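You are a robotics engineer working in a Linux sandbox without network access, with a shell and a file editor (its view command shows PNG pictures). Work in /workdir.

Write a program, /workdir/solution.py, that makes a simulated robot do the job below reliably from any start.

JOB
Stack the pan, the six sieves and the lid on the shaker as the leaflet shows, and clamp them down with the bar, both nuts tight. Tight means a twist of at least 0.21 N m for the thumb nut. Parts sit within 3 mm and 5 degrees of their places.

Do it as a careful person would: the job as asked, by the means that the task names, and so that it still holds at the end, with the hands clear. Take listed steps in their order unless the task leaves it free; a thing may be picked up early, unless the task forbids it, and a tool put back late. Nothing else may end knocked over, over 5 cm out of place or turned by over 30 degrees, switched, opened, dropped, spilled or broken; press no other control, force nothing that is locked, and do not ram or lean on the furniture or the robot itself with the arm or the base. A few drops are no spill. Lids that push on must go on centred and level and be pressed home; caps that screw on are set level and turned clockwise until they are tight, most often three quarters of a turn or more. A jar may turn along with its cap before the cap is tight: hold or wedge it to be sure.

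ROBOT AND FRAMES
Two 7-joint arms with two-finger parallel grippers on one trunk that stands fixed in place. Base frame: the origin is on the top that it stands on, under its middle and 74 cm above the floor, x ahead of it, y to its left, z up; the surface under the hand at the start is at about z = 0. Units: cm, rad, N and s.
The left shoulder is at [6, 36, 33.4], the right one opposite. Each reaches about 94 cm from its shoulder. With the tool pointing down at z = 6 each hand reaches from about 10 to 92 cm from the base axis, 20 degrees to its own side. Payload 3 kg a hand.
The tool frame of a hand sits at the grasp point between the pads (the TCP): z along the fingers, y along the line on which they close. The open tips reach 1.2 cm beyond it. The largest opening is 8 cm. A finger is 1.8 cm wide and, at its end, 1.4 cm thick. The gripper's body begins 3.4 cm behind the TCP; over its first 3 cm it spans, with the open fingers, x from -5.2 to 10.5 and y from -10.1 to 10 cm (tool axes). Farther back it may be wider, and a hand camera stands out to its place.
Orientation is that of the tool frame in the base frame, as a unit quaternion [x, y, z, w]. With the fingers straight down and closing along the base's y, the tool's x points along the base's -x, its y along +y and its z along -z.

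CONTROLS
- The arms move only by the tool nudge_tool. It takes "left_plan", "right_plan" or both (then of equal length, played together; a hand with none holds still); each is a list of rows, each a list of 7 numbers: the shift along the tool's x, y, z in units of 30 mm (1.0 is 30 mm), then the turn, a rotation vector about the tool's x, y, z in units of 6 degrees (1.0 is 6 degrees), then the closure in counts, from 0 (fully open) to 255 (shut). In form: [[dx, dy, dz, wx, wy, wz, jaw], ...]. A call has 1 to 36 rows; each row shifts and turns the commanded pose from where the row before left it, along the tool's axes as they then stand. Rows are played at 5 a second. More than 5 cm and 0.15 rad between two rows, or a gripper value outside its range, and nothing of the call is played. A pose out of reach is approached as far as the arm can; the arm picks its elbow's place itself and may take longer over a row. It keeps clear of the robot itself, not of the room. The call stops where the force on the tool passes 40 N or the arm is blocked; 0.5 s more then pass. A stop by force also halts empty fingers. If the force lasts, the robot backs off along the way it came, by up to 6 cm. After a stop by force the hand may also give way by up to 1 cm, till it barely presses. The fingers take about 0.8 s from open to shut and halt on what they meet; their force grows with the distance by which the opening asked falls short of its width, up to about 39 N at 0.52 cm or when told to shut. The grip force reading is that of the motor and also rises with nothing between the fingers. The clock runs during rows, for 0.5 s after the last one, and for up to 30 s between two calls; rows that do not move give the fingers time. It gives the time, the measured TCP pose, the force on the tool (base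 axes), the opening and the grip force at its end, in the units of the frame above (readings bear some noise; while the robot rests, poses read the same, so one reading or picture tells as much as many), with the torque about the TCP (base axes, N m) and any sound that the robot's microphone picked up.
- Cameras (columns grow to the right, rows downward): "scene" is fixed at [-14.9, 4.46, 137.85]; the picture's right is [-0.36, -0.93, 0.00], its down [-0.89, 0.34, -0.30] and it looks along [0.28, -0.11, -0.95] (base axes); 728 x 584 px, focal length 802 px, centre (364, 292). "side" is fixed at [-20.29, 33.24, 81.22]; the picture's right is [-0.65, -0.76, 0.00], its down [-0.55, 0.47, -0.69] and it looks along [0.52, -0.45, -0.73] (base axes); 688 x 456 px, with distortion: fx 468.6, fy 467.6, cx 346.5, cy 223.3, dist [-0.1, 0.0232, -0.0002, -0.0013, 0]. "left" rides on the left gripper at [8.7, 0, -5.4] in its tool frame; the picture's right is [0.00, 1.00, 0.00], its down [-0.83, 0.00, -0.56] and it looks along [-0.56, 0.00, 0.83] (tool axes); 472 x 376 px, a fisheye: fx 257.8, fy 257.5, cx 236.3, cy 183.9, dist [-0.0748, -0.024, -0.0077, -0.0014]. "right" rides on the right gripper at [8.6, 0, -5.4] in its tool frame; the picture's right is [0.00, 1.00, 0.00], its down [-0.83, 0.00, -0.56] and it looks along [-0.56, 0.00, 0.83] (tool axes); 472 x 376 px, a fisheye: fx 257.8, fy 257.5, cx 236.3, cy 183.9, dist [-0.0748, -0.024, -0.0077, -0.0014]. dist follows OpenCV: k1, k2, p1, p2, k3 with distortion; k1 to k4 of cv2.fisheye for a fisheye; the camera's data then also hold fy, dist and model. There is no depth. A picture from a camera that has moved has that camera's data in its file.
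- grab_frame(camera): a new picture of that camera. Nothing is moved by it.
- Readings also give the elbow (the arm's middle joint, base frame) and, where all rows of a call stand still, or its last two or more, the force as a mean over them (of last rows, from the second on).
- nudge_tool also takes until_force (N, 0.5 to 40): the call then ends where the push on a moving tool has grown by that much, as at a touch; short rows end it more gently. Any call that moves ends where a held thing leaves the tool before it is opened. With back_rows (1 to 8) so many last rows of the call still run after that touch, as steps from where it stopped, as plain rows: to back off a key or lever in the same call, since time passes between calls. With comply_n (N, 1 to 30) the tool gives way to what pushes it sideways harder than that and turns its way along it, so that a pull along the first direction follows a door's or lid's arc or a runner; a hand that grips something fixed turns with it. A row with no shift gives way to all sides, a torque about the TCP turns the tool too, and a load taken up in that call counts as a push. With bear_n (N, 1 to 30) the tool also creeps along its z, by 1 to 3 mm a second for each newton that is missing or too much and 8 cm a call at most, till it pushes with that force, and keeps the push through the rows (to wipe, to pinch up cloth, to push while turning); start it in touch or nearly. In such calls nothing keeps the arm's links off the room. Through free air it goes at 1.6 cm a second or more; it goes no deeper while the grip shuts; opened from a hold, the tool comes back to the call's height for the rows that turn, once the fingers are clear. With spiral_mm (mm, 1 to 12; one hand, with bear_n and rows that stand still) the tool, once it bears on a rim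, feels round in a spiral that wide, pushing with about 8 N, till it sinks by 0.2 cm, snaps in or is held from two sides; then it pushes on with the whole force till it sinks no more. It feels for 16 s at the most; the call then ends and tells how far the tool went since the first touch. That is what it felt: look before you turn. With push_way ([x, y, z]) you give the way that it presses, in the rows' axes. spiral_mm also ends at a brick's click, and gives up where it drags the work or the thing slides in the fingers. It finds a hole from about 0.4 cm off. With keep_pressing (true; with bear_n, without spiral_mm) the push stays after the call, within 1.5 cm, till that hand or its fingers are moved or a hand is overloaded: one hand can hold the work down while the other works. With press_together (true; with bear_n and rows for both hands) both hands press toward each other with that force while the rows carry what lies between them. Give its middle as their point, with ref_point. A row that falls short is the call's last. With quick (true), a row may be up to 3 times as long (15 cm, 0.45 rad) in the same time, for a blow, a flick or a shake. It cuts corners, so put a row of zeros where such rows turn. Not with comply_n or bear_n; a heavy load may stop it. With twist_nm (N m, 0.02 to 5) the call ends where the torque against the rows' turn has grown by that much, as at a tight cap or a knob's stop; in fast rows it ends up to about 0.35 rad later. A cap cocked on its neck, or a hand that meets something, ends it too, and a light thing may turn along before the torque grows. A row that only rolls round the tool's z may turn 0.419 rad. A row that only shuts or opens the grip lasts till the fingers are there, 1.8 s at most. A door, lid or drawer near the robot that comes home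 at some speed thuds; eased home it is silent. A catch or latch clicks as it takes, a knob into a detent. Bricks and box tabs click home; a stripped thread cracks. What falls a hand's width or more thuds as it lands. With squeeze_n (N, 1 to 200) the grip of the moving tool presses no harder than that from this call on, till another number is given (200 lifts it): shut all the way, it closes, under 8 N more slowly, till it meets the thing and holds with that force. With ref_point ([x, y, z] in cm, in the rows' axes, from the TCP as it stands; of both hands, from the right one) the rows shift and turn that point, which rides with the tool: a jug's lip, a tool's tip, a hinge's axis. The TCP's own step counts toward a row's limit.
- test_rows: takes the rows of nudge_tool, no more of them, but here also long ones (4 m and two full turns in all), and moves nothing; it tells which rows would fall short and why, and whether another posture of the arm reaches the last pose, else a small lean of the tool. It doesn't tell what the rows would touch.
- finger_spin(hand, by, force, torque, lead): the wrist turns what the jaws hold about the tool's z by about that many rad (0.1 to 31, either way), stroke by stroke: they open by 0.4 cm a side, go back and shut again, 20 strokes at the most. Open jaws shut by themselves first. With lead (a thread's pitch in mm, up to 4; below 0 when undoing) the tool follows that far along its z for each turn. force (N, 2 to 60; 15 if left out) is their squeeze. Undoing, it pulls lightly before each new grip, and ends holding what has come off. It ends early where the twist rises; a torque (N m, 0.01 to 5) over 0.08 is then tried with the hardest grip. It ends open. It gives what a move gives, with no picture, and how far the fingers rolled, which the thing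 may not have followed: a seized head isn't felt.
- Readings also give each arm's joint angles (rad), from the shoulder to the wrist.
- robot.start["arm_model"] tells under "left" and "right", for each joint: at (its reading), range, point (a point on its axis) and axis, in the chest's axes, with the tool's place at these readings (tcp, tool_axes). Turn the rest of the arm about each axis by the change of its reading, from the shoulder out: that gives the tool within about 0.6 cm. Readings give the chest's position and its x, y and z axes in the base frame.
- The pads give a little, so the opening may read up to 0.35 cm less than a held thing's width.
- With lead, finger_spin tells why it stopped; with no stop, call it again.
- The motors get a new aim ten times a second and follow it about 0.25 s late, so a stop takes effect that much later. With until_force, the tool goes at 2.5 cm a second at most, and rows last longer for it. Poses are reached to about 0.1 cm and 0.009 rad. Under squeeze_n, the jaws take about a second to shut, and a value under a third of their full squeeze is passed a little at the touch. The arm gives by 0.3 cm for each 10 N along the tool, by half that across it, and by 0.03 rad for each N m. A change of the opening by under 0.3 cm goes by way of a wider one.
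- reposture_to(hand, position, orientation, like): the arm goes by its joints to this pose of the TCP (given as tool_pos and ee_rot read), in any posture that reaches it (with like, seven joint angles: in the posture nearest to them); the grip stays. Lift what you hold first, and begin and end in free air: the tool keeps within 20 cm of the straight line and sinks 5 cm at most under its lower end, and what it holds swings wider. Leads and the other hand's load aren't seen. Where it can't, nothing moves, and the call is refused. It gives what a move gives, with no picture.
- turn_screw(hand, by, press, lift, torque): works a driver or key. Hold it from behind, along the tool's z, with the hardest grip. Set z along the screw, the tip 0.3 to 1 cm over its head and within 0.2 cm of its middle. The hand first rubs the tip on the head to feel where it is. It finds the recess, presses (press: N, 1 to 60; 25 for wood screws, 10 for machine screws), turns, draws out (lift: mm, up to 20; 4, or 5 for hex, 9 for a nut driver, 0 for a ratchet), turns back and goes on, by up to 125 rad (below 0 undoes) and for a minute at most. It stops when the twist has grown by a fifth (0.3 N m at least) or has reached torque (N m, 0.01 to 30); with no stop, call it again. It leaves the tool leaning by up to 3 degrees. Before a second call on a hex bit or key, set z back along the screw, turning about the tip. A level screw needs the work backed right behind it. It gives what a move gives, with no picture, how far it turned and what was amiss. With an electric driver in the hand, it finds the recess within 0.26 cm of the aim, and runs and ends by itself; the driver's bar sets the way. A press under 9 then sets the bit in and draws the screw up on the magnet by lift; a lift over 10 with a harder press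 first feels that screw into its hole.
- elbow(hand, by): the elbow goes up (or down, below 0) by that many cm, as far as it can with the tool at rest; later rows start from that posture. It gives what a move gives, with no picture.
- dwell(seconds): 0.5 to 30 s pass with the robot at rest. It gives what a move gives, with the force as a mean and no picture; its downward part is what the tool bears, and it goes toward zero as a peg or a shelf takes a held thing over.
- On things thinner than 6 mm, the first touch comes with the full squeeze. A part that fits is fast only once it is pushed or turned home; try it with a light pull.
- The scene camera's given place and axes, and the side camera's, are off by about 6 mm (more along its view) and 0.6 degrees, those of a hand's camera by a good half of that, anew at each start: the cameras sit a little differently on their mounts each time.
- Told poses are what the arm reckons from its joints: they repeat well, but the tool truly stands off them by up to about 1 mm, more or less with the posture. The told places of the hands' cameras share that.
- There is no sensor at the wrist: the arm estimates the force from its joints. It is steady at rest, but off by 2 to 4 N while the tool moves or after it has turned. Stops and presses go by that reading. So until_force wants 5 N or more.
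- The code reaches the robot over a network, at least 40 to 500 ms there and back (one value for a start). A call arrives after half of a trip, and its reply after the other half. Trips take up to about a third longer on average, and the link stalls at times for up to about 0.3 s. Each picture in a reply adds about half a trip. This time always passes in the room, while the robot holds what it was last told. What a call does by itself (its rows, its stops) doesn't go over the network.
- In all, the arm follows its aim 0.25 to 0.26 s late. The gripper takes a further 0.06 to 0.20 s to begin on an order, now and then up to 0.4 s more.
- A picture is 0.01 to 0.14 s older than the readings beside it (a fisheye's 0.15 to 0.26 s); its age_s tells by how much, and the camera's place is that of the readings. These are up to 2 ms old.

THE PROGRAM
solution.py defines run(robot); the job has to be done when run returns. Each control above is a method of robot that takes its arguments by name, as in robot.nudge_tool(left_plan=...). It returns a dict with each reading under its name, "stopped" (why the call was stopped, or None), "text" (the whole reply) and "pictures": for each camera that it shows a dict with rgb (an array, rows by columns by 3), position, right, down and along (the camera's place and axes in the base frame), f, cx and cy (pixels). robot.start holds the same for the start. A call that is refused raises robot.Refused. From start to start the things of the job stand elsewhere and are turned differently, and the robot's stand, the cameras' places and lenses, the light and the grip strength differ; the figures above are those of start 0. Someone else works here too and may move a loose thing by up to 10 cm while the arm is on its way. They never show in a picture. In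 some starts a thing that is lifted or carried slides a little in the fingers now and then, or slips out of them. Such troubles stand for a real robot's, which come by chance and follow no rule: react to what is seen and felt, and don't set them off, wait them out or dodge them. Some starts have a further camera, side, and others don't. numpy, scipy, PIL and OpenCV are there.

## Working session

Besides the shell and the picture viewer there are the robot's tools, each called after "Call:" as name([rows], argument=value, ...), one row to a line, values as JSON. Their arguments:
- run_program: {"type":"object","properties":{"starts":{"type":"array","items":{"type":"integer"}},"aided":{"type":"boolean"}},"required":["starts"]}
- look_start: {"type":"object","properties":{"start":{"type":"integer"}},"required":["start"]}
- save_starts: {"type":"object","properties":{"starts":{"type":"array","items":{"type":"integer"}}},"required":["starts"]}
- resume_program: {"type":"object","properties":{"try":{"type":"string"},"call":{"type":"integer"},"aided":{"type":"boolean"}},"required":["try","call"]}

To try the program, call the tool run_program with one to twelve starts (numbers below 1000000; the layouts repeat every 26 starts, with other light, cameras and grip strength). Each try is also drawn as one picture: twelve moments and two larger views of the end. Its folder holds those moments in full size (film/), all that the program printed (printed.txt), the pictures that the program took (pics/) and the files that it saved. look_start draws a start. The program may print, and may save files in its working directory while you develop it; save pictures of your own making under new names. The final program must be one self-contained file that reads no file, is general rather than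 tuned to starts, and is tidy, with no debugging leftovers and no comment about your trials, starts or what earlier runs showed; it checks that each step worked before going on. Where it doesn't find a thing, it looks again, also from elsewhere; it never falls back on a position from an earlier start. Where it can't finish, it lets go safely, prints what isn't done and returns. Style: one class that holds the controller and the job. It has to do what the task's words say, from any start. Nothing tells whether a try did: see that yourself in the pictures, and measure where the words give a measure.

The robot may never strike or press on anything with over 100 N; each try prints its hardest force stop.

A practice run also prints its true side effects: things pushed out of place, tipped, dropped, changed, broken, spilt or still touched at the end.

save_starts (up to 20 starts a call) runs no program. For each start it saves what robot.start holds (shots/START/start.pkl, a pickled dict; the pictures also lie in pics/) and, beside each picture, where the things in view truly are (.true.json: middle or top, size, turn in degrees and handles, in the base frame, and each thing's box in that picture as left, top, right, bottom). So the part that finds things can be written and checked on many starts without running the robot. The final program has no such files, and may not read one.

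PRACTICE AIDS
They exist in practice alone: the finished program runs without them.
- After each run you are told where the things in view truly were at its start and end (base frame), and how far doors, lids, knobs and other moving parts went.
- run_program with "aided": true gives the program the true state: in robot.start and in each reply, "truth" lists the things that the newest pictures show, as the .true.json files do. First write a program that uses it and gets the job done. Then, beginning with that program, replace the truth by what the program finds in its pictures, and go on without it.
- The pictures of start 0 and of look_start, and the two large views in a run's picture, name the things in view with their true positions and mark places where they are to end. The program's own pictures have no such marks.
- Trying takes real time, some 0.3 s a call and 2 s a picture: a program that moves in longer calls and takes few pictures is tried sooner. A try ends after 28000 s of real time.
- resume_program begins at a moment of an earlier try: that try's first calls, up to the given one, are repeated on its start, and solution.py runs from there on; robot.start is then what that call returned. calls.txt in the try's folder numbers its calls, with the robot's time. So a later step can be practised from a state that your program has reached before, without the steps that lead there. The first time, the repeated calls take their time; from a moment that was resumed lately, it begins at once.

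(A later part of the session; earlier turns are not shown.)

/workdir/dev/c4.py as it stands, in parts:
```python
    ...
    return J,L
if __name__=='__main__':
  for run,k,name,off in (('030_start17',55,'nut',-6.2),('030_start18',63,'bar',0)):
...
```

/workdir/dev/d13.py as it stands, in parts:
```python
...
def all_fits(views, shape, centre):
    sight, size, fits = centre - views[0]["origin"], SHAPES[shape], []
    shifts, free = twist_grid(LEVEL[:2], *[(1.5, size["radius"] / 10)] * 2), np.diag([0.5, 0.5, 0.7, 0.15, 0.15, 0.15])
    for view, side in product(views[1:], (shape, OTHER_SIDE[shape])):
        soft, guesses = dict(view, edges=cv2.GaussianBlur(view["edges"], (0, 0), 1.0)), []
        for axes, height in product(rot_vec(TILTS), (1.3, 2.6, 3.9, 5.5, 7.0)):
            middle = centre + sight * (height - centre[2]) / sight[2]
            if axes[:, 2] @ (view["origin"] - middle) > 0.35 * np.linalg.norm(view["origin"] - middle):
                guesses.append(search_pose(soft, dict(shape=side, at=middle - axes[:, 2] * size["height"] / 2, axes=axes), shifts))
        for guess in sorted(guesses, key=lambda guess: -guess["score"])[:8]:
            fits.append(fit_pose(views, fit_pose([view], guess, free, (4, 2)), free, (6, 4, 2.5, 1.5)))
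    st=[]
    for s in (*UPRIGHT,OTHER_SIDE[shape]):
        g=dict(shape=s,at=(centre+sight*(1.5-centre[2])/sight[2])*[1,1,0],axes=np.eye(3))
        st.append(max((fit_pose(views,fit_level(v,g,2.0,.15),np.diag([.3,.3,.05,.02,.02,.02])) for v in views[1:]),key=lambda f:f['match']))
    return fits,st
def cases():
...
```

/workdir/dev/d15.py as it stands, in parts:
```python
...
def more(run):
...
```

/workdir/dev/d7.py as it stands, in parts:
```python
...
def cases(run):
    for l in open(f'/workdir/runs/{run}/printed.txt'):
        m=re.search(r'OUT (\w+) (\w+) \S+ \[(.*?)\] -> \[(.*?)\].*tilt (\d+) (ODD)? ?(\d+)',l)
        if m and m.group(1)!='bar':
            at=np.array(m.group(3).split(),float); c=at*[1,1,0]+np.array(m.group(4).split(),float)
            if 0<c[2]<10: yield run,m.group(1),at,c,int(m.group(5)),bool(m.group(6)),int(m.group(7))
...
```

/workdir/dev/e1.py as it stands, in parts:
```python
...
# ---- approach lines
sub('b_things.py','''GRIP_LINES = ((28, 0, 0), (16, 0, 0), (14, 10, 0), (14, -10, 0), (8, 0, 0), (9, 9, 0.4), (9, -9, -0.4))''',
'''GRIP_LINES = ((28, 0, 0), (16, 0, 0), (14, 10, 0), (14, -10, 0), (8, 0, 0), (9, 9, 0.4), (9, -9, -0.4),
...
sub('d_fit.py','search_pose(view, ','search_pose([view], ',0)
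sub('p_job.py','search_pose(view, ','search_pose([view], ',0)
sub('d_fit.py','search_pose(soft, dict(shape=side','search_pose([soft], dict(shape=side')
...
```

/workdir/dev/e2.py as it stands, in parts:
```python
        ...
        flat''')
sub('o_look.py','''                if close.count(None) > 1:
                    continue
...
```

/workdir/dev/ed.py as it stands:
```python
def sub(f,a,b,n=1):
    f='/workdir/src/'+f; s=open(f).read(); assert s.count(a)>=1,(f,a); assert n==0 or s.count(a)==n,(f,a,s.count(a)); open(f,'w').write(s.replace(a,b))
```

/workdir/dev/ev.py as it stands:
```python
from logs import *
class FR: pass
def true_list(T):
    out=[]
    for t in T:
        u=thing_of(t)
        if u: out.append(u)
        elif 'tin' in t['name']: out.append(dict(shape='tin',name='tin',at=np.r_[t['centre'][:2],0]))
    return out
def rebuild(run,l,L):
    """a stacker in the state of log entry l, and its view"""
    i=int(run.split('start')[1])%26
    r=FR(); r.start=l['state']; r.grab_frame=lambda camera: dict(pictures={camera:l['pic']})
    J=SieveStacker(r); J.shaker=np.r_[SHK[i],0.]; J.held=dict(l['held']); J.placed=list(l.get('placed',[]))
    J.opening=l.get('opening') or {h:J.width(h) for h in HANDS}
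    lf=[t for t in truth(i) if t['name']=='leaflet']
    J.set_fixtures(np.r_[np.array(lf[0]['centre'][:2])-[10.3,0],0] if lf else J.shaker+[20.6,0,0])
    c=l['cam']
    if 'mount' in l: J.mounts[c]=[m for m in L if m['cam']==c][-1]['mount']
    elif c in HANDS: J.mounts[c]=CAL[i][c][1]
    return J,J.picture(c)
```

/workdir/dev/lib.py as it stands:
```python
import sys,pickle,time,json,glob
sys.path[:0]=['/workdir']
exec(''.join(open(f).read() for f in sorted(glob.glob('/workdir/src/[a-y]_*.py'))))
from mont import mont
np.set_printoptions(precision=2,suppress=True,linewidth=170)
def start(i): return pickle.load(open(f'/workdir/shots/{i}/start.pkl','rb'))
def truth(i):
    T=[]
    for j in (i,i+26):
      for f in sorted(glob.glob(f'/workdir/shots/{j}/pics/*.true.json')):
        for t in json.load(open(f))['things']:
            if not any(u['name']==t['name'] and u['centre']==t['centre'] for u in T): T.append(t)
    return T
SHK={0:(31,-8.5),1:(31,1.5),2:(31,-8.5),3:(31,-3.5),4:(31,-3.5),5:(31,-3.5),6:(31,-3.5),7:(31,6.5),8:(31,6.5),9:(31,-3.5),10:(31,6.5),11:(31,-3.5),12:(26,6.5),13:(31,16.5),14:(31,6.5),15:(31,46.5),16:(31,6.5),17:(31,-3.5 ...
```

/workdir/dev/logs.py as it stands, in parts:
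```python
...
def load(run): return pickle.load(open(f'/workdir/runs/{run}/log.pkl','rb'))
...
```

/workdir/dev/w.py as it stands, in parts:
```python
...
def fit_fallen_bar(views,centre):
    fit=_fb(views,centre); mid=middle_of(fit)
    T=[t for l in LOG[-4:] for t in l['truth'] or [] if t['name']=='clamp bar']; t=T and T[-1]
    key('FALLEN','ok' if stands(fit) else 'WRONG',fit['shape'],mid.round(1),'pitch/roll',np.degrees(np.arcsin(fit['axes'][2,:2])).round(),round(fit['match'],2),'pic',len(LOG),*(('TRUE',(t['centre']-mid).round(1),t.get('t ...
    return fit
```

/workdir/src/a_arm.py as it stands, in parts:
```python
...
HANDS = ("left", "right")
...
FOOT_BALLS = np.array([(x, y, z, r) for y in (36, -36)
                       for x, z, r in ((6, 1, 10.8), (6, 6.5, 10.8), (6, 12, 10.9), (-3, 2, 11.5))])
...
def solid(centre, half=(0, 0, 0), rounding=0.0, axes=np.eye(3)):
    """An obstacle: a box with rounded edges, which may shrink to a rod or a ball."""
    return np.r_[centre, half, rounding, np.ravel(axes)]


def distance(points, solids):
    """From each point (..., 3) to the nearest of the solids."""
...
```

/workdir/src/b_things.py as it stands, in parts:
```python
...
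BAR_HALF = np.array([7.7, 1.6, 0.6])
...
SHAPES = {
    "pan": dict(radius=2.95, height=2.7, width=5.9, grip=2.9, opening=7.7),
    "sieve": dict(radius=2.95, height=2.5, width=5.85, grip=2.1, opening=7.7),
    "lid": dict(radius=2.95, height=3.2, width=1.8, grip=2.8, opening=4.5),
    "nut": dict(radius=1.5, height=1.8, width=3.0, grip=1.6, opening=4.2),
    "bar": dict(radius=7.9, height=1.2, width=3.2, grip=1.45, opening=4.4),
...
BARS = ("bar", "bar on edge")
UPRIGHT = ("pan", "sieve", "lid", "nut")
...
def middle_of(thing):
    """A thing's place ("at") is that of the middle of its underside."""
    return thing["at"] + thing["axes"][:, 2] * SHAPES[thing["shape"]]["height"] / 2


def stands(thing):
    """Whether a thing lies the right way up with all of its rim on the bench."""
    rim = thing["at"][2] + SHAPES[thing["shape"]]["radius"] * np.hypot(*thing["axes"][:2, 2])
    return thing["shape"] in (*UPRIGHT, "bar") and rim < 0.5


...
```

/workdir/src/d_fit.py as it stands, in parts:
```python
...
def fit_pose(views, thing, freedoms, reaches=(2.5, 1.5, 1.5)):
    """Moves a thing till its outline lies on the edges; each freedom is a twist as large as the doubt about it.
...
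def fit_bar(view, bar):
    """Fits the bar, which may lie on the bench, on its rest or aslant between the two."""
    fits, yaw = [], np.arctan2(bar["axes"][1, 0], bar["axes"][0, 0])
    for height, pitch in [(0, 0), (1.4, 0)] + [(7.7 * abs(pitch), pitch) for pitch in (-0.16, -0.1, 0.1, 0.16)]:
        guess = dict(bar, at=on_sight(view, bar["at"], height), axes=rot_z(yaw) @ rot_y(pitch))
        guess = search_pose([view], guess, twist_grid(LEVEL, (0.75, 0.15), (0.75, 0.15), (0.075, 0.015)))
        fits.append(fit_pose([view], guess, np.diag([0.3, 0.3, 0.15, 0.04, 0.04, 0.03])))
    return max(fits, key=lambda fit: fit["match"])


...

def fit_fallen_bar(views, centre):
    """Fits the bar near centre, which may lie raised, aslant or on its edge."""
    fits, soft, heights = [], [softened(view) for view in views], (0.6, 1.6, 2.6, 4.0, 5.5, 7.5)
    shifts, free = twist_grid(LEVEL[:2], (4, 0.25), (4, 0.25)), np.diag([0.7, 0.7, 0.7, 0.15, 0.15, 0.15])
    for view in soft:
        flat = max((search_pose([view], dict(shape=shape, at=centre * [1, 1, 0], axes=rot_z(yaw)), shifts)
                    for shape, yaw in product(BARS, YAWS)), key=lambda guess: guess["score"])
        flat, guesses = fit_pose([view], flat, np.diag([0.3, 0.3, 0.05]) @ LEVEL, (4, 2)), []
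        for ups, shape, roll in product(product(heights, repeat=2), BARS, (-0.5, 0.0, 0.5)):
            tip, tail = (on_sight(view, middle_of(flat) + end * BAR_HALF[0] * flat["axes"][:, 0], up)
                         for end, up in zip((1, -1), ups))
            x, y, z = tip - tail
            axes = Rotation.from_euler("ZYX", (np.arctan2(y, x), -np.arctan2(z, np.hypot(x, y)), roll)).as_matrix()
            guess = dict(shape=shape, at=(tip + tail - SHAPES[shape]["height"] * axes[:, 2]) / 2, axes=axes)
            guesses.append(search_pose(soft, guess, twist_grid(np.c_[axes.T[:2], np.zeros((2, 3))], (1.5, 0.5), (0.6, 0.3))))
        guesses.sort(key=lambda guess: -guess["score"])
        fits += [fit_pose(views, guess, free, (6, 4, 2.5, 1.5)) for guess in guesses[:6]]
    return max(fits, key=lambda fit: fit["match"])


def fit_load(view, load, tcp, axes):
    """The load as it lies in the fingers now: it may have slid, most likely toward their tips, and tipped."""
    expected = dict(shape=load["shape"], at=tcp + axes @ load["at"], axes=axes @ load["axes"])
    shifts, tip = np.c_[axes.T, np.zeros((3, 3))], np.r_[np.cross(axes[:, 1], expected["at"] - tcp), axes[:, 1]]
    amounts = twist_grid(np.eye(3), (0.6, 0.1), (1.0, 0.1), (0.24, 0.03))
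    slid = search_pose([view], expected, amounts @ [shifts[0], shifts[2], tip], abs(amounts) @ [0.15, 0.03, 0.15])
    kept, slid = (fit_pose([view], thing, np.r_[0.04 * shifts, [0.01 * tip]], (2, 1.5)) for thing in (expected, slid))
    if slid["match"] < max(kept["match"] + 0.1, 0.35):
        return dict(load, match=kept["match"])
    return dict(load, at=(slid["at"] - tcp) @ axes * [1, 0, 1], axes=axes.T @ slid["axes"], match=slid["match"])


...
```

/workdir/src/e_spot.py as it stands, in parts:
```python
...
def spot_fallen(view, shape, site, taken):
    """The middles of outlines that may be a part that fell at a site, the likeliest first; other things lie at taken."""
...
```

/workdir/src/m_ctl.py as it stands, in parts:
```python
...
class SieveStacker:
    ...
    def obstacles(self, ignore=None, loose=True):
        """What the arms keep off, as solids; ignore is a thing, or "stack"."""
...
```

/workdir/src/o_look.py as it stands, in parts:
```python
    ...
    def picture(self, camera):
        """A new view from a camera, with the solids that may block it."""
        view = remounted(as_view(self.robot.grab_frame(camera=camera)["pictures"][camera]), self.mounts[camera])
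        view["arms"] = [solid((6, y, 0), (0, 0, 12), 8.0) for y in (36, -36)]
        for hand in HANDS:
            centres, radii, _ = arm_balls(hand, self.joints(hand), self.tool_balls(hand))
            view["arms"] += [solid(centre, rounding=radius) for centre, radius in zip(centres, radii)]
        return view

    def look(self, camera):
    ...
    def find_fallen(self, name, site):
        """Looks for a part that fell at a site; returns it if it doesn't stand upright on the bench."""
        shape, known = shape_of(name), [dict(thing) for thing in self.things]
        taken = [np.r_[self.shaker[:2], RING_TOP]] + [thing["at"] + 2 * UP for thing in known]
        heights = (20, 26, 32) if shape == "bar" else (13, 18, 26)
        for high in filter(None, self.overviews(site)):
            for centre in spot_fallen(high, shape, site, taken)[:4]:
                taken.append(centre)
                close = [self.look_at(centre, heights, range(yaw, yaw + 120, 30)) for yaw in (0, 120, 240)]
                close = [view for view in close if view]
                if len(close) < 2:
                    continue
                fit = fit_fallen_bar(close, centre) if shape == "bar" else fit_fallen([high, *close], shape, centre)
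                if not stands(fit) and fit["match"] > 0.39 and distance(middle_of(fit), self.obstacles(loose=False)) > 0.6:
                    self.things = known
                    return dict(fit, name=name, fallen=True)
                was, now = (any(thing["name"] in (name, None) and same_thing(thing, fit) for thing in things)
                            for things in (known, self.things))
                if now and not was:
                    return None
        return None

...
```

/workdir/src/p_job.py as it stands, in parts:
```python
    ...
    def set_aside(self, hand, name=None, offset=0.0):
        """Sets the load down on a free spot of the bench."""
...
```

```bash
cd /workdir; awk '$1>=160 && $1<=262 {p=1} $1+0>262 {exit} p' runs/048_start3/moves.txt | grep -v '^[0-9]* repos\|note + \[\] - \[\]' | cut -c1-200 | sed -n '1,110p'
```

```text
REACH fetch ('left', array([ 28.15, -20.08,   1.56]), 'lean', -15, True, array([ 0.,  0., 28.]), np.float64(5.7)) cpu 0.3
161 nudge l [28.14, -20.04, 29.57] w 4.41 F [-3.9, 1.9, 4.1] t489 dt3.0  
162 PIC 39 left take
163 nudge l [28.03, -19.89, 8.5] w 4.41 F [-3.1, 0.4, 4.5] t494 dt5.4  
164 PIC 40 left examine
EXAMINE True bar[ 29.8 -19. ] [ 29.8  -18.98   0.02] TRUE-fit [-0.01  0.18 -0.02] tilt 0
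165 nudge l [28.07, -19.98, 4.98] w 4.41 F [-1.9, -1.4, 3.2] t499 dt4.6  
166 nudge l [28.01, -20.01, 1.55] w 4.41 F [-0.9, 1.3, 1.7] t501 dt2.3  
167 nudge l [28.01, -20.01, 1.57] w 3.2 F [-0.9, -0.9, 0.2] t504 dt2.5  
168 nudge l [28.04, -19.94, 8.51] w 3.2 F [0.4, 1.3, -2.0] t506 dt1.7  
169 nudge l [28.14, -20.07, 29.51] w 3.2 F [-1.5, -1.8, -0.7] t508 dt2.3  
TAKE bar True
REACH run ('left', array([23.63, 31.5 , 21.79]), 'lean', None, None, array([0., 0., 0.]), np.float64(1.8)) cpu 0.1
172 nudge l [23.61, 31.57, 21.85] w 8.0 F [-0.3, 0.1, -1.5] t514 dt1.6  
!! 
== LET FALL [23.6 31.6 21.8] on blue roll 0.9 172
175 PIC 41 scene overviews
   note + ['bar[15.4 22.3]'] - []
REACH look_at ('right', array([15.25, 13.36, 26.  ]), 'lean', None, None, array([0., 0., 0.]), np.float64(4.2)) cpu 0.1
178 PIC 42 right look_at
   note + [] - ['nut[39.5  9.4]']
REACH look_at ('right', array([17.77, 17.64, 20.  ]), 'lean', None, None, array([0., 0., 0.]), np.float64(3.5)) cpu 0.1
180 PIC 43 right look_at
REACH look_at None cpu 0.2
!! NOREACH look_at 180
!! FALLEN WRONG bar on edge [15.7 23.   0.7] pitch/roll [ -1. -22.] 0.88 pic 44 TRUE [-0.3 -0.2 -0.1] 180
REACH recover None cpu 0.3
!! NOREACH recover 180
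183 PIC 44 scene overviews
   note + ['bar[15.4 22.3]'] - []
REACH look_at ('right', array([15.25, 13.36, 26.  ]), 'lean', None, None, array([0., 0., 0.]), np.float64(4.2)) cpu 0.1
186 PIC 45 right look_at
   note + [] - ['nut[39.5  9.4]']
REACH look_at ('right', array([17.77, 17.64, 20.  ]), 'lean', None, None, array([0., 0., 0.]), np.float64(3.5)) cpu 0.1
188 PIC 46 right look_at
REACH look_at None cpu 0.1
!! NOREACH look_at 188
!! FALLEN WRONG bar on edge [15.3 23.2 -0.1] pitch/roll [ -3. -28.] 0.91 pic 47 TRUE [ 0.1 -0.4  0.7] 180
REACH recover None cpu 0.0
!! NOREACH recover 188
191 PIC 47 scene overviews
   note + ['bar[15.4 22.3]'] - []
REACH look_at ('right', array([15.5 ,  9.42, 20.  ]), 'lean', None, None, array([0., 0., 0.]), np.float64(4.2)) cpu 0.1
194 PIC 48 right look_at
REACH look_at ('right', array([18.41, 17.46, 20.  ]), 'lean', None, None, array([0., 0., 0.]), np.float64(3.5)) cpu 0.1
196 PIC 49 right look_at
REACH look_at ('right', array([24.74, 38.5 , 26.  ]), 'lean', None, None, array([0., 0., 0.]), np.float64(5.6)) cpu 0.1
199 PIC 50 right look_at
!! FALLEN WRONG bar [15.4 22.9  0.6] pitch/roll [-0. -7.] 0.75 pic 51 TRUE [-0.  -0.1  0. ] 180
REACH recover None cpu 3.8
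!! NOREACH recover 201
202 PIC 51 scene overviews
   note + ['bar[15.3 22.2]'] - []
REACH look_at ('right', array([15.25, 13.36, 26.  ]), 'lean', None, None, array([0., 0., 0.]), np.float64(4.2)) cpu 0.1
205 PIC 52 right look_at
   note + [] - ['nut[39.5  9.4]']
REACH look_at ('right', array([17.77, 17.64, 20.  ]), 'lean', None, None, array([0., 0., 0.]), np.float64(3.5)) cpu 0.1
207 PIC 53 right look_at
REACH look_at None cpu 0.1
!! NOREACH look_at 207
!! FALLEN WRONG bar on edge [15.6 23.   0.4] pitch/roll [ -1. -24.] 0.9 pic 54 TRUE [-0.2 -0.2  0.2] 180
REACH recover None cpu 0.2
!! NOREACH recover 207
210 PIC 54 scene overviews
   note + ['bar[15.3 22.2]'] - []
REACH look_at ('right', array([15.25, 13.36, 26.  ]), 'lean', None, None, array([0., 0., 0.]), np.float64(4.2)) cpu 0.1
213 PIC 55 right look_at
   note + [] - ['nut[39.4  9.4]']
REACH look_at ('right', array([17.77, 17.64, 20.  ]), 'lean', None, None, array([0., 0., 0.]), np.float64(3.5)) cpu 0.1
215 PIC 56 right look_at
REACH look_at None cpu 0.1
!! NOREACH look_at 215
!! FALLEN WRONG bar on edge [15.6 23.   0.4] pitch/roll [ -0. -24.] 0.89 pic 57 TRUE [-0.2 -0.2  0.2] 180
REACH recover None cpu 0.0
!! NOREACH recover 215
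218 PIC 57 scene searches
   note + ['bar[15.4 22.3]'] - []
219 PIC 58 left searches
220 PIC 59 right searches
   note + ['tin[ 64.8 -48.5]'] - []
FIND bar bar[15.4 22.3] {} 0
REACH fetch ('right', array([10.31, 18.51,  2.6 ]), 'lean', -45, False, array([0., 0., 8.]), np.float64(11.0)) cpu 0.7
224 nudge r [10.36, 18.55, 10.58] w 4.41 F [-1.5, -1.8, 2.0] t728 dt2.2  
225 nudge r [10.29, 18.47, 9.62] w 4.41 F [-2.4, -1.4, 1.1] t730 dt1.1  
226 PIC 60 right examine
EXAMINE True bar[15.4 22.8] [15.4  22.84 -0.  ] TRUE-fit [-0.01 -0.05  0.  ] tilt 180
227 nudge r [10.25, 19.09, 5.17] w 4.41 F [-1.5, -2.2, 1.4] t734 dt4.9  
228 nudge r [10.26, 19.15, 1.63] w 4.41 F [-1.7, 0.3, 1.5] t737 dt2.5  
229 nudge r [10.28, 19.14, 1.6] w 3.2 F [-0.5, 0.2, 2.0] t739 dt2.2  
230 nudge r [10.25, 19.08, 8.61] w 3.2 F [-1.1, -0.1, -2.0] t741 dt1.7  
231 nudge r [10.31, 18.56, 10.6] w 3.2 F [-0.4, 1.2, -2.0] t742 dt1.0  
TAKE bar True
!! ASIDE bar 231
REACH set_aside ('right', array([48.17, 30.86,  1.46]), 'lean', None, None, array([ 0.,  0., 28.]), np.float64(2.1)) cpu 0.4
235 PIC 61 right set_aside
LOAD match 0.65 slid [0. 0. 0.] [0. 0. 0.] TRUE-fit [ 0.   -0.05 -0.04] tilt 179
236 nudge r [48.19, 30.87, 6.09] w 3.2 F [2.9, 2.2, -2.7] t758 dt5.4  
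237 nudge r [48.15, 30.87, 2.77] w 3.2 F [0.9, 0.6, -1.5] t760 dt2.3  
238 nudge r [48.19, 30.89, 1.63] w 3.2 F [-0.1, -0.8, 0.7] t763 dt3.2 stopped in row 12 (right hand): the force on the tool changed by as much as was asked; the 
239 nudge r [48.2, 30.88, 1.62] w 4.41 F [0.6, -0.3, 0.2] t765 dt1.7  
240 nudge r [48.11, 30.7, 29.34] w 4.41 F [-0.1, 0.2, 1.5] t768 dt3.3  
243 PIC 62 scene overviews
REACH look_at ('right', array([21.66, -3.25, 20.  ]), 'lean', None, None, array([0., 0., 0.]), np.float64(3.6)) cpu 0.1
246 PIC 63 right look_at
REACH look_at ('right', array([27.42, -6.58, 20.  ]), 'lean', None, None, array([0., 0., 0.]), np.float64(3.8)) cpu 0.2
249 PIC 64 right look_at
REACH look_at ('right', array([22.17, -1.33, 20.  ]), 'lean', None, None, array([0., 0., 0.]), np.float64(3.5)) cpu 0.1
252 PIC 65 right look_at
!! FALLEN WRONG bar on edge [25.2 -2.9  4.4] pitch/roll [-0.  7.] 0.66 pic 66 TRUE [19.8 39.3 -3.8] 180
REACH look_at None cpu 11.0
```

```bash
cd /workdir/dev; cat > d28.py <<'E'
from c4 import *
import re,inspect
src=open('/workdir/src/d_fit.py').read()
s=src[src.index('def fit_fallen_bar'):src.index('def fit_load')]
s=s.replace('return max(fits, key=lambda fit: fit["match"])','return fits').replace('for guess in guesses[:6]]','for shape in BARS for guess in [g for g in guesses if g["shape"]==shape][:3]]')
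exec(s)
def events(run):
    L=load(run); out=[]
    for line in open(f'/workdir/runs/{run}/printed.txt'):
        m=re.search(r'FALLEN \w+ bar[ a-z]*\[([^\]]*)\].* pic (\d+)',line)
        if m:
            k=int(m[2]); ks=[j for j in range(k-3,k) if L[j]['tag']=='look_at' and all(L[i]['tag']=='look_at' for i in range(j,k))]
            out.append((run,k,ks,np.array(m[1].split(),float)))
    return out
def trial(e):
    run,k,ks,mid=e; L=CACHE[run]
    V=[rebuild(run,L[j],L)[1] for j in ks]; t=[t for l in L[:k+3] for t in l['truth'] or [] if t['name']=='clamp bar'][-1]
    F=fit_fallen_bar(V,np.r_[mid[:2],1.2]); o=f"{run[4:]} {k} n{len(V)} true{np.round(t['centre'],1)} t{t['tilt']}"
    for sh in BARS:
        f=max([f for f in F if f['shape']==sh],key=lambda f:f['match']); S=SHAPES[sh]
        low=middle_of(f)[2]-abs(f['axes'][2])@[7.7,S['width']/2,S['height']/2]
        o+=f" | {f['match']:.2f} err{np.linalg.norm(middle_of(f)-t['centre']):.1f} low{low:.1f} {np.degrees(np.arcsin(f['axes'][2,:2])).round()}"
    return o
if __name__=='__main__':
    from multiprocessing import Pool
    CACHE={r:load(r) for r in ('048_start13','048_start3','048_start7','048_start20')}
    E=[e for r in CACHE for e in events(r)]; E=[e for e in E if not(e[0]=='048_start3' and e[1]>90) and not (e[0]=='048_start13' and e[1] in(42,46,64,68,72,109,113))]
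    with Pool(2) as p:
        for o in p.imap(trial,E): print(o,flush=True)
E
time OMP_NUM_THREADS=1 python d28.py
```

```text
start13 20 n3 true[41.1 -3.5 28.6] t0 | 0.79 err34.0 low-0.1 [-0. -1.] | 0.69 err35.1 low-2.1 [ -0. -28.]
start13 29 n3 true[41.  -3.5  0.6] t0 | 0.67 err0.9 low-0.0 [-0.  3.] | 0.62 err1.4 low-1.9 [-2. 28.]
start13 34 n3 true[41.  -3.5  0.6] t0 | 0.74 err0.1 low-0.1 [-0.  3.] | 0.80 err0.3 low-0.9 [-0. 54.]
start13 38 n3 true[41.  -3.5  0.6] t0 | 0.66 err0.1 low-0.1 [-0.  2.] | 0.70 err0.3 low-0.9 [-0. 52.]
start13 55 n3 true[41.1 -3.5  0.6] t180 | 0.69 err51.8 low-0.0 [ 0. -3.] | 0.63 err51.4 low-1.9 [ 0. 39.]
start13 60 n3 true[41.1 -3.5  0.6] t180 | 0.67 err0.1 low-0.1 [-0.  3.] | 0.69 err0.2 low-0.9 [ 0. 51.]
start13 81 n3 true[41.2 -3.5 28. ] t176 | 0.60 err42.9 low0.5 [-0.  1.] | 0.55 err43.1 low-1.2 [ -0. -40.]
start13 86 n3 true[41.2 -3.5 28. ] t176 | 0.69 err27.4 low-0.2 [-1. -4.] | 0.70 err27.8 low-1.3 [ -0. -48.]
start13 90 n3 true[37.8 -4.6  0.6] t0 | 0.70 err3.7 low-0.1 [-1. -2.] | 0.67 err3.9 low-1.2 [ -0. -40.]
start13 96 n3 true[41.1 -3.5  0.6] t0 | 0.69 err3.5 low-0.1 [-0. -4.] | 0.59 err3.3 low-0.2 [ -0. -25.]
start13 101 n3 true[41.1 -3.5  0.6] t0 | 0.69 err0.1 low-0.2 [-0.  5.] | 0.70 err0.3 low-0.9 [-0. 53.]
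start13 105 n3 true[41.1 -3.5  0.6] t0 | 0.72 err0.1 low-0.1 [-0.  3.] | 0.77 err0.2 low-0.8 [-0. 54.]
start3 19 n3 true[45.  36.4 28.4] t10 | 0.82 err50.0 low-0.1 [-0.  2.] | 0.57 err50.4 low-1.6 [ 2. 41.]
start3 28 n3 true[44.8 36.5  0.6] t0 | 0.77 err18.2 low-0.0 [-5. 13.] | 0.64 err18.0 low-0.0 [ -5. -14.]
start3 33 n3 true[ 29.8 -18.8   0.6] t0 | 0.82 err57.2 low-0.0 [ 0. -2.] | 0.73 err56.9 low-1.7 [ 1. 33.]
start3 39 n3 true[15.4 22.8  0.6] t180 | 0.84 err44.1 low-0.1 [0. 2.] | 0.58 err43.8 low-0.7 [-0.  9.]
start3 44 n2 true[15.4 22.8  0.6] t180 | 0.74 err0.2 low-0.4 [-0. -7.] | 0.88 err0.3 low-1.2 [ -1. -22.]
start3 47 n2 true[15.4 22.8  0.6] t180 | 0.75 err0.3 low-0.4 [-0. -7.] | 0.91 err0.9 low-2.2 [ -3. -28.]
start3 51 n3 true[15.4 22.8  0.6] t180 | 0.75 err0.1 low-0.3 [-0. -8.] | 0.63 err1.1 low-2.1 [ -0. -27.]
start3 54 n2 true[15.4 22.8  0.6] t180 | 0.76 err0.2 low-0.4 [-1. -8.] | 0.89 err0.3 low-1.4 [ -1. -23.]
start3 57 n2 true[15.4 22.8  0.6] t180 | 0.77 err0.2 low-0.4 [-0. -7.] | 0.89 err0.3 low-1.3 [ -1. -24.]
start3 66 n3 true[45.  36.4  0.6] t180 | 0.37 err43.8 low2.8 [  0. -29.] | 0.66 err44.6 low2.8 [-0.  7.]
start3 71 n3 true[45.  36.4  0.6] t180 | 0.28 err56.4 low-1.3 [ 4. 50.] | 0.46 err57.4 low-0.6 [  0. -26.]
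start3 77 n3 true[45.  36.4  0.6] t180 | 0.39 err55.9 low-1.0 [ 2. 50.] | 0.50 err56.4 low-1.1 [  0. -30.]
start3 80 n2 true[45.  36.4  0.6] t180 | 0.33 err46.0 low-1.7 [-3. 36.] | 0.54 err46.1 low-1.1 [-2. -7.]
start3 84 n3 true[45.  36.4  0.6] t180 | 0.29 err45.6 low-1.2 [-2. 29.] | 0.46 err45.7 low-0.9 [-1. -5.]
start3 88 n3 true[45.  36.4  0.6] t180 | 0.26 err45.8 low-1.0 [ 0. 32.] | 0.47 err46.1 low-2.0 [  0. -36.]
start7 19 n3 true[44.5 33.6  2. ] t10 | 0.76 err47.9 low-0.1 [-0. -3.] | 0.67 err48.1 low0.1 [-0. 33.]
start7 25 n3 true[ 37.  -29.5   0.6] t0 | 0.69 err63.5 low0.1 [-10.  -1.] | 0.60 err63.3 low-1.0 [-10.  43.]
start7 30 n3 true[ 36.9 -29.5   0.6] t0 | 0.82 err0.1 low-0.0 [-0.  3.] | 0.76 err0.9 low-1.9 [ -0. -37.]
start7 35 n3 true[28.9 -7.6  0.6] t180 | 0.80 err23.4 low0.0 [0. 1.] | 0.77 err23.3 low-1.9 [ -0. -37.]
start7 41 n3 true[ 37.  -29.4  28.7] t180 | 0.74 err36.4 low0.0 [-0.  1.] | 0.54 err35.5 low-0.1 [ -0. -29.]
start7 53 n3 true[38.6 31.9  0.6] t0 | 0.86 err8.0 low-0.0 [-0. -1.] | 0.59 err7.8 low-0.2 [-1. 40.]
start7 59 n3 true[39.6 26.3  3. ] t82 | 0.79 err6.1 low0.0 [-1. -1.] | 0.75 err6.1 low-1.8 [ -1. -35.]
start7 65 n3 true[ 37.  -27.8   0.6] t180 | 0.33 err53.6 low1.8 [ 10. -36.] | 0.66 err54.2 low-0.1 [10.  9.]
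start7 70 n3 true[ 37.  -27.8   0.6] t180 | 0.75 err0.1 low-0.2 [-0. -6.] | 0.83 err0.3 low-0.6 [-0. 51.]
start7 74 n3 true[ 37.  -27.8   0.6] t180 | 0.77 err0.1 low-0.1 [-0. -4.] | 0.78 err0.2 low-0.7 [-0. 52.]
start7 78 n3 true[ 36.9 -29.6   0.6] t180 | 0.68 err1.7 low-0.1 [-0. -5.] | 0.78 err1.8 low-0.5 [-0. 50.]
start7 83 n3 true[ 36.9 -29.5  28.7] t180 | 0.87 err28.1 low-0.1 [ 0. -1.] | 0.74 err28.9 low-1.9 [ -0. -32.]
start20 19 n3 true[ 44.9 -29.5   0.6] t0 | 0.74 err71.4 low2.3 [ 0. -2.] | 0.63 err73.5 low-0.8 [-0.  8.]
start20 25 n3 true[26.5 41.4  0.6] t0 | 0.80 err73.3 low-0.1 [-0. -1.] | 0.78 err73.2 low-0.8 [ 0. 55.]
start20 31 n3 true[ 45.  -29.6  28.7] t0 | 0.73 err78.6 low-0.2 [-0. -3.] | 0.59 err79.0 low-1.8 [-1. 28.]
start20 40 n3 true[ 45.1 -29.5   0.6] t0 | 0.77 err57.4 low2.5 [-0. -1.] | 0.71 err57.0 low0.9 [-0. -8.]
start20 45 n3 true[36.8 27.4  1.5] t8 | 0.84 err57.5 low-0.0 [-0.  0.] | 0.77 err57.3 low-1.5 [ -0. -36.]
start20 51 n3 true[ 45.1 -29.5   0.6] t0 | 0.71 err57.4 low-0.0 [6. 7.] | 0.60 err57.6 low-1.6 [ 6. 29.]
start20 56 n3 true[ 39.9 -18.5   0.6] t0 | 0.83 err12.2 low-0.1 [-0.  1.] | 0.76 err12.1 low-1.4 [  0. -36.]
start20 62 n3 true[ 24.  -11.8   0.6] t180 | 0.83 err17.3 low-0.0 [-0.  0.] | 0.77 err17.1 low-1.6 [ -0. -48.]
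start20 68 n3 true[ 49.  -33.4  28.7] t180 | 0.78 err43.4 low-0.1 [ 0. -2.] | 0.76 err43.4 low-1.0 [-0. 47.]
start20 77 n3 true[ 45.  -33.4  16.6] t171 | 0.75 err34.0 low-0.1 [-0.  3.] | 0.53 err33.6 low0.1 [  0. -25.]
start20 86 n3 true[49.  34.5 28.6] t179 | 0.81 err28.5 low-0.0 [-0. -0.] | 0.77 err29.6 low-2.1 [ -0. -15.]
real	3m54.225s
user	6m17.689s
sys	0m55.636s
```

```bash
cd /workdir/dev; cat > d26.py <<'E'
from logs import *
ims=[]
for run in ('048_start3','048_start20','048_start7'):
    L=load(run); row=[]
    for want in (0,180):
        ks=[k for k,l in enumerate(L) if l['tag']=='examine' and [t for t in l['truth'] if t['name']=='clamp bar' and abs(t['tilt']-want)<3]]
        k=ks[min(1,len(ks)-1)]; print(run,want,k)
        row.append(cv2.resize((255*(L[k]['pic']['rgb']/255.)**.55).astype(np.uint8)[:300,110:360,::-1],None,fx=1.7,fy=1.7,interpolation=cv2.INTER_CUBIC))
    ims.append(np.vstack(row))
cv2.imwrite('/workdir/v/faces.png',np.hstack(ims))
E
python d26.py; cd ..;  awk '$1+0>=173 && $1+0<=200 {p=1} $1+0>200 {exit} p' runs/048_start7/moves.txt | grep -v '^[0-9]* repos\|note + \[\] - \[\]' | cut -c1-200
```

```text
048_start3 0 20
048_start3 180 144
048_start20 0 26
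048_start20 180 78
048_start7 0 36
048_start7 180 48
173 nudge l [22.49, -8.92, 29.4] w 3.18 F [0.4, -0.3, -3.2] t510 dt2.0  
TAKE bar True
!! ASIDE bar 173
REACH set_aside ('left', array([ 40.09, -24.06,   1.48]), 'lean', None, None, array([ 0.,  0., 28.]), np.float64(1.0)) cpu 0.4
175 PIC 43 left set_aside
LOAD match 0.45 slid [0. 0. 0.] [0. 0. 0.] TRUE-fit [0.06 0.15 0.09] tilt 180
176 nudge l [40.15, -24.06, 5.99] w 3.18 F [-1.1, 3.8, -0.2] t519 dt5.0  
177 nudge l [40.14, -24.07, 2.68] w 3.18 F [-0.1, 0.1, -1.2] t521 dt2.1  
178 nudge l [40.14, -24.03, 1.41] w 3.18 F [-0.4, -0.1, 1.3] t524 dt3.1 stopped in row 12 (left hand): the force on the tool changed by as much as was asked; the  
179 nudge l [40.14, -24.03, 1.41] w 4.38 F [0.5, -0.9, 0.5] t526 dt1.6  
180 nudge l [40.08, -24.07, 29.43] w 4.38 F [0.7, -0.8, -1.1] t528 dt2.5  
FIND bar bar[ 36.9 -29.6] {} 0
REACH fetch ('left', array([ 36.91, -29.57,   1.45]), 'lean', 0, True, array([ 0.,  0., 28.]), np.float64(1.7)) cpu 0.3
182 nudge l [36.95, -29.49, 29.46] w 4.38 F [-0.9, -1.3, 0.4] t531 dt0.9  
183 PIC 44 left take
184 nudge l [37.03, -29.49, 8.55] w 4.38 F [0.0, -0.4, -0.2] t536 dt4.8  
185 PIC 45 left examine
EXAMINE True bar[ 36.9 -29.5] [ 36.89 -29.46  -0.04] 
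186 nudge l [36.91, -29.45, 5.03] w 4.38 F [0.0, -0.4, 0.7] t540 dt4.3  
187 nudge l [36.92, -29.46, 2.4] w 4.38 F [-0.4, -0.9, 1.3] t542 dt2.5 stopped in row 8 (left hand): the force on the tool changed by as much as was asked; the c 
188 nudge l [36.87, -29.4, 8.41] w 4.38 F [-1.0, 0.5, -0.8] t544 dt1.5  
189 nudge l [36.84, -29.51, 29.49] w 4.38 F [-1.2, -0.9, 0.8] t546 dt2.2  
TAKE bar False
!! NOTAKE bar
FIND bar bar[ 36.9 -29.5] {} 1
REACH fetch ('right', array([ 37.89, -27.72,   1.41]), 'lean', 0, True, array([ 0.,  0., 28.]), np.float64(3.6)) cpu 0.3
194 nudge r [37.83, -27.73, 29.4] w 4.4 F [-1.1, -2.2, 5.1] t556 dt1.1  
195 PIC 46 right take
   note + ['bar[ 34.1 -25. ]'] - ['bar[ 36.9 -29.5]']
TAKE bar False
!! NOTAKE bar
FIND bar bar[ 34.1 -25. ] {} 0
REACH fetch ('right', array([ 35.1 , -23.21,   1.46]), 'lean', 0, True, array([ 0.,  0., 28.]), np.float64(3.9)) cpu 0.5
197 nudge r [35.11, -23.21, 29.44] w 4.4 F [-0.4, -1.6, 4.6] t562 dt0.9  
198 PIC 47 right take
199 nudge r [35.12, -23.14, 8.48] w 4.4 F [-0.9, -1.5, 5.2] t568 dt5.4  
200 PIC 48 right examine
EXAMINE True bar[ 34.  -24.8] [ 34.02 -24.76  -0.05] TRUE-fit [-0.02 -0.04  0.05] tilt 180
```

View /workdir/v/faces.png

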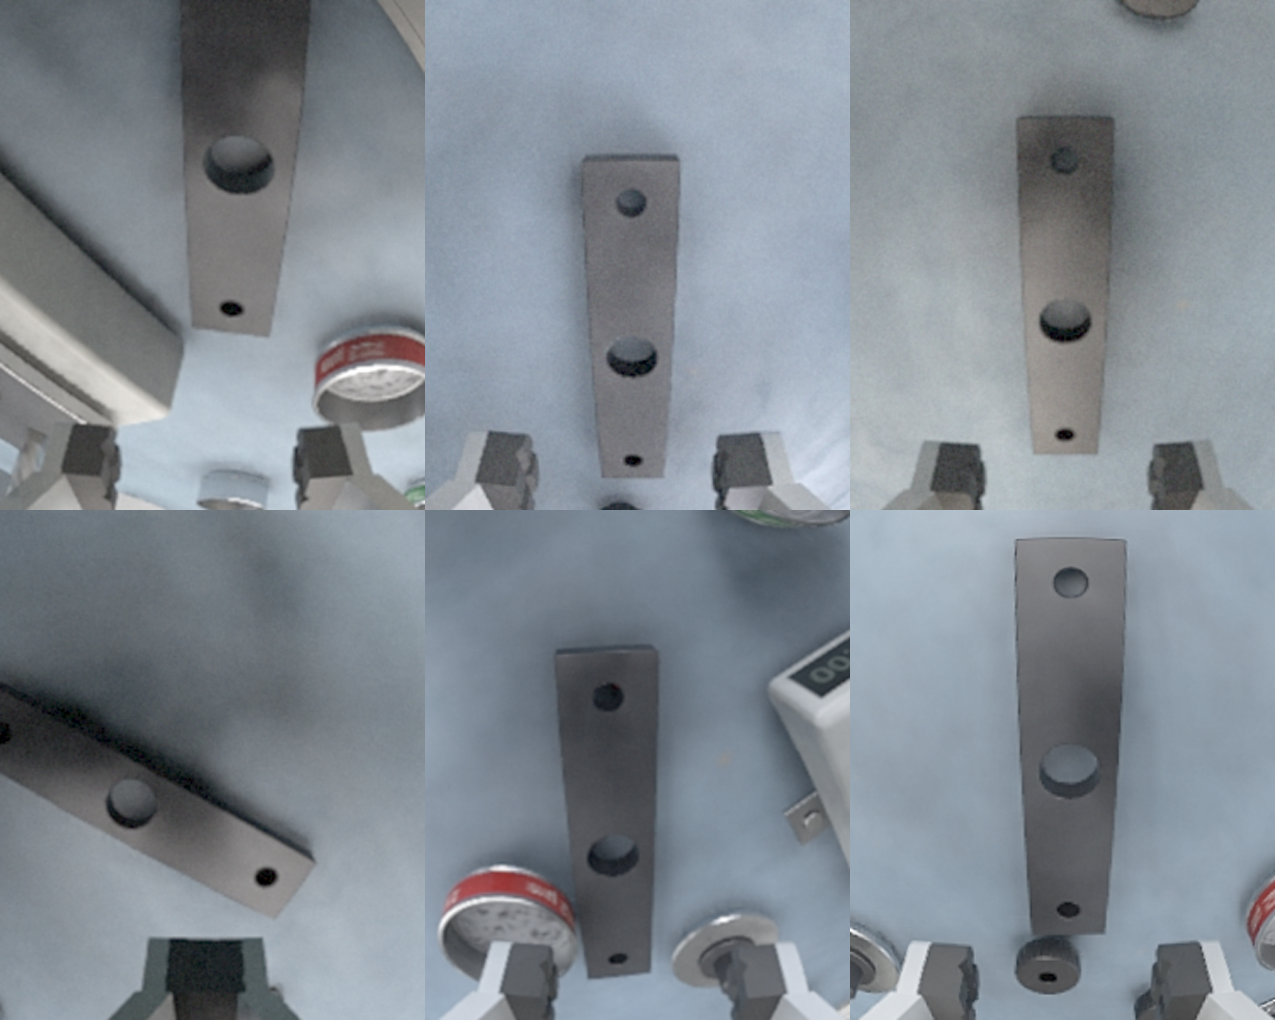

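```bash
cd /workdir/dev; cat > e3.py <<'E'
from ed import sub
sub('d_fit.py','''        guesses.sort(key=lambda guess: -guess["score"])
        fits += [fit_pose(views, guess, free, (6, 4, 2.5, 1.5)) for guess in guesses[:6]]
    return max(fits, key=lambda fit: fit["match"])
''','''        guesses.sort(key=lambda guess: -guess["score"])
        for shape in BARS:
            best = [guess for guess in guesses if guess["shape"] == shape][:3]
            fits += [fit_pose(views, guess, free, (6, 4, 2.5, 1.5)) for guess in best]
    return max(fits, key=lambda fit: fit["match"] - 0.2 * (fit["shape"] != "bar"))
''')
sub('d_fit.py','''    """Fits the bar near centre, which may lie raised, aslant or on its edge."""''','''    """Fits the bar near centre, which may lie raised, aslant or on its edge; an outline with holes counts for more."""''')
sub('b_things.py','''    rim = thing["at"][2] + SHAPES[thing["shape"]]["radius"] * np.hypot(*thing["axes"][:2, 2])
    return thing["shape"] in (*UPRIGHT, "bar") and rim < 0.5''','''    shape, slopes = thing["shape"], abs(thing["axes"][2, :2])
    rise = slopes @ BAR_HALF[:2] if shape == "bar" else SHAPES[shape]["radius"] * np.hypot(*slopes)
    return shape in (*UPRIGHT, "bar") and thing["at"][2] + rise < 0.5''')
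sub('o_look.py','''                if not stands(fit) and fit["match"] > 0.39 and distance(middle_of(fit), self.obstacles(loose=False)) > 0.6:
''','''                if not stands(fit) and fit["match"] > enough and distance(middle_of(fit), fixed) > 0.6:
''')
sub('o_look.py','''        heights = (20, 26, 32) if shape == "bar" else (13, 18, 26)
''','''        heights, enough = ((20, 26, 32), 0.56) if shape == "bar" else ((13, 18, 26), 0.39)
        fixed = self.obstacles(loose=False) + [solid(ball[:3], rounding=ball[3]) for ball in FOOT_BALLS]
''')
sub('o_look.py','''            for centre in spot_fallen(high, shape, site, taken)[:4]:
''','''            for centre in [centre for centre in spot_fallen(high, shape, site, taken) if centre[0] > -3][:4]:
''')
sub('p_job.py','''            for hand in HANDS:
                self.set_aside(hand)

    def fetch''','''            for hand in HANDS:
                self.set_aside(hand)
        self.fell_at = None

    def fetch''')
E
python e3.py; cd ..; grep -n 'def recover' -A26 src/p_job.py; grep -n 'def find_fallen' -A26 src/o_look.py; sed -n '/== LET FALL \[38.9 26.1/,/FALLEN WRONG bar on edge \[ 37. /p' runs/048_start7/moves.txt | grep -v 'repos\|note + \[\] - \[\]' | cut -c1-190
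```

```text
131:    def recover(self, name):
132-        """After a fall: a part that lies aslant, raised or on another side is set upright on the bench."""
133-        for _ in range(5):
134-            site, self.fell_at = self.fell_at, None
135-            thing = site is not None and self.find_fallen(name, site)
136-            if not thing:
137-                return
138-            self.things.append(thing)
139-            way, self.fell_at = self.reach(self.grip_ways(thing, name, 0.0, False)), thing["at"]
140-            self.forget(thing)
141-            if not way:
142-                continue
143-            hand, top = way["hand"], self.aim[way["hand"]]
144-            self.opening[hand] = way["opening"]
145-            if not self.grip(hand, thing, way):
146-                self.failed.append(way)
147-            self.slide(hand, *back_along(way, way["point"], way["axes"], 7), step=2)
148-            self.slide(hand, *top)
149-            if self.held[hand] and OTHER_SIDE.get(thing["shape"]) in UPRIGHT:
150-                self.turn_over(hand)
151-            for hand in HANDS:
152-                self.set_aside(hand)
153-        self.fell_at = None
154-
155-    def fetch(self, name, offset):
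156-        """Picks a part up so that it can go on to its seat, shifting it first where needed; returns the hand."""
157-        misses = 0
150:    def find_fallen(self, name, site):
151-        """Looks for a part that fell at a site; returns it if it doesn't stand upright on the bench."""
152-        shape, known = shape_of(name), [dict(thing) for thing in self.things]
153-        taken = [np.r_[self.shaker[:2], RING_TOP]] + [thing["at"] + 2 * UP for thing in known]
154-        heights, enough = ((20, 26, 32), 0.56) if shape == "bar" else ((13, 18, 26), 0.39)
155-        fixed = self.obstacles(loose=False) + [solid(ball[:3], rounding=ball[3]) for ball in FOOT_BALLS]
156-        for high in filter(None, self.overviews(site)):
157-            for centre in [centre for centre in spot_fallen(high, shape, site, taken) if centre[0] > -3][:4]:
158-                taken.append(centre)
159-                close = [self.look_at(centre, heights, range(yaw, yaw + 120, 30)) for yaw in (0, 120, 240)]
160-                close = [view for view in close if view]
161-                if len(close) < 2:
162-                    continue
163-                fit = fit_fallen_bar(close, centre) if shape == "bar" else fit_fallen([high, *close], shape, centre)
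164-                if not stands(fit) and fit["match"] > enough and distance(middle_of(fit), fixed) > 0.6:
165-                    self.things = known
166-                    return dict(fit, name=name, fallen=True)
167-                was, now = (any(thing["name"] in (name, None) and same_thing(thing, fit) for thing in things)
168-                            for things in (known, self.things))
169-                if now and not was:
170-                    return None
171-        return None
172-
173-    def find(self, name):
174-        for _ in self.searches():
175-            found = [thing for thing in self.things if thing["name"] == name and thing["misses"] < 9]
176-            if found:
== LET FALL [38.9 26.1 13.8] on rest roll 0.5 262
265 PIC 61 scene overviews
REACH look_at ('right', array([40.75, 21.71, 20.  ]), 'lean', None, None, array([0., 0., 0.]), np.float64(3.1)) cpu 0.2
268 PIC 62 right look_at
REACH look_at ('right', array([45.11, 24.23, 20.  ]), 'lean', None, None, array([0., 0., 0.]), np.float64(3.0)) cpu 0.1
270 PIC 63 right look_at
REACH look_at ('right', array([43.27, 31.11, 20.  ]), 'lean', None, None, array([0., 0., 0.]), np.float64(3.2)) cpu 0.1
272 PIC 64 right look_at
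!! FALLEN WRONG bar on edge [39.6 26.3  3. ] pitch/roll [10.  9.] 0.66 pic 65 TRUE [-0.  0.  0.] 82
REACH recover ('right', array([41.09, 28.85,  4.54]), 'lean', 0, False, array([ 0.,  0., 28.]), np.float64(2.4)) cpu 0.8
275 nudge r [41.07, 28.86, 8.11] w 4.42 F [0.9, 1.6, -2.6] t804 dt2.7  
276 nudge r [41.07, 28.85, 4.57] w 4.42 F [1.0, -0.6, -0.1] t806 dt2.3  
277 nudge r [41.07, 28.85, 4.57] w 1.18 F [1.2, -0.7, 0.0] t808 dt2.3  
278 nudge r [41.02, 28.76, 11.5] w 1.18 F [0.6, -1.7, -2.5] t810 dt1.5  
279 nudge r [41.02, 28.8, 32.56] w 1.18 F [0.6, -1.1, -3.3] t812 dt1.9  
!! ASIDE bar 279
REACH set_aside ('right', array([ 40.11, -29.57,   2.63]), 'lean', None, None, array([ 0.,  0., 28.]), np.float64(1.1)) cpu 0.3
282 PIC 65 right set_aside
LOAD match 0.31 slid [0. 0. 0.] [0. 0. 0.] TRUE-fit [0.05 0.06 0.07] tilt 90
283 nudge r [40.04, -29.5, 7.16] w 1.18 F [1.3, 1.1, -3.4] t821 dt5.0  
284 nudge r [40.1, -29.51, 3.82] w 1.18 F [0.4, 1.8, 0.1] t824 dt2.9  
285 nudge r [40.14, -29.54, 2.76] w 1.18 F [0.2, -1.7, -2.6] t827 dt3.0 stopped in row 11 (right hand): the force on the tool changed by as much as was asked; the 
286 nudge r [40.14, -29.55, 2.74] w 4.38 F [0.0, -2.8, -1.0] t829 dt1.3  
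287 nudge r [40.09, -29.63, 3.95] w 4.38 F [1.6, -0.8, -3.2] t830 dt0.9  
288 nudge r [40.15, -26.06, 3.99] w 4.38 F [-1.4, -0.2, 3.0] t832 dt2.5  
289 nudge r [40.23, -29.56, 30.58] w 4.38 F [-1.3, -0.1, 0.8] t834 dt2.3  
292 PIC 66 scene overviews
   note + ['bar[ 36.6 -27.8]'] - []
REACH look_at ('left', array([ 30.68, -27.5 ,  20.  ]), 'lean', None, None, array([0., 0., 0.]), np.float64(3.8)) cpu 0.1
295 PIC 67 left look_at
REACH look_at ('right', array([ 42.32, -27.5 ,  20.  ]), 'lean', None, None, array([0., 0., 0.]), np.float64(3.3)) cpu 0.2
300 PIC 68 right look_at
REACH look_at ('left', array([ 33.59, -22.46,  20.  ]), 'lean', None, None, array([0., 0., 0.]), np.float64(3.5)) cpu 0.2
305 PIC 69 left look_at
!! FALLEN WRONG bar on edge [ 37.  -27.8   0.9] pitch/roll [-0. 51.] 0.83 pic 70 TRUE [-0.   0.  -0.3] 180
```

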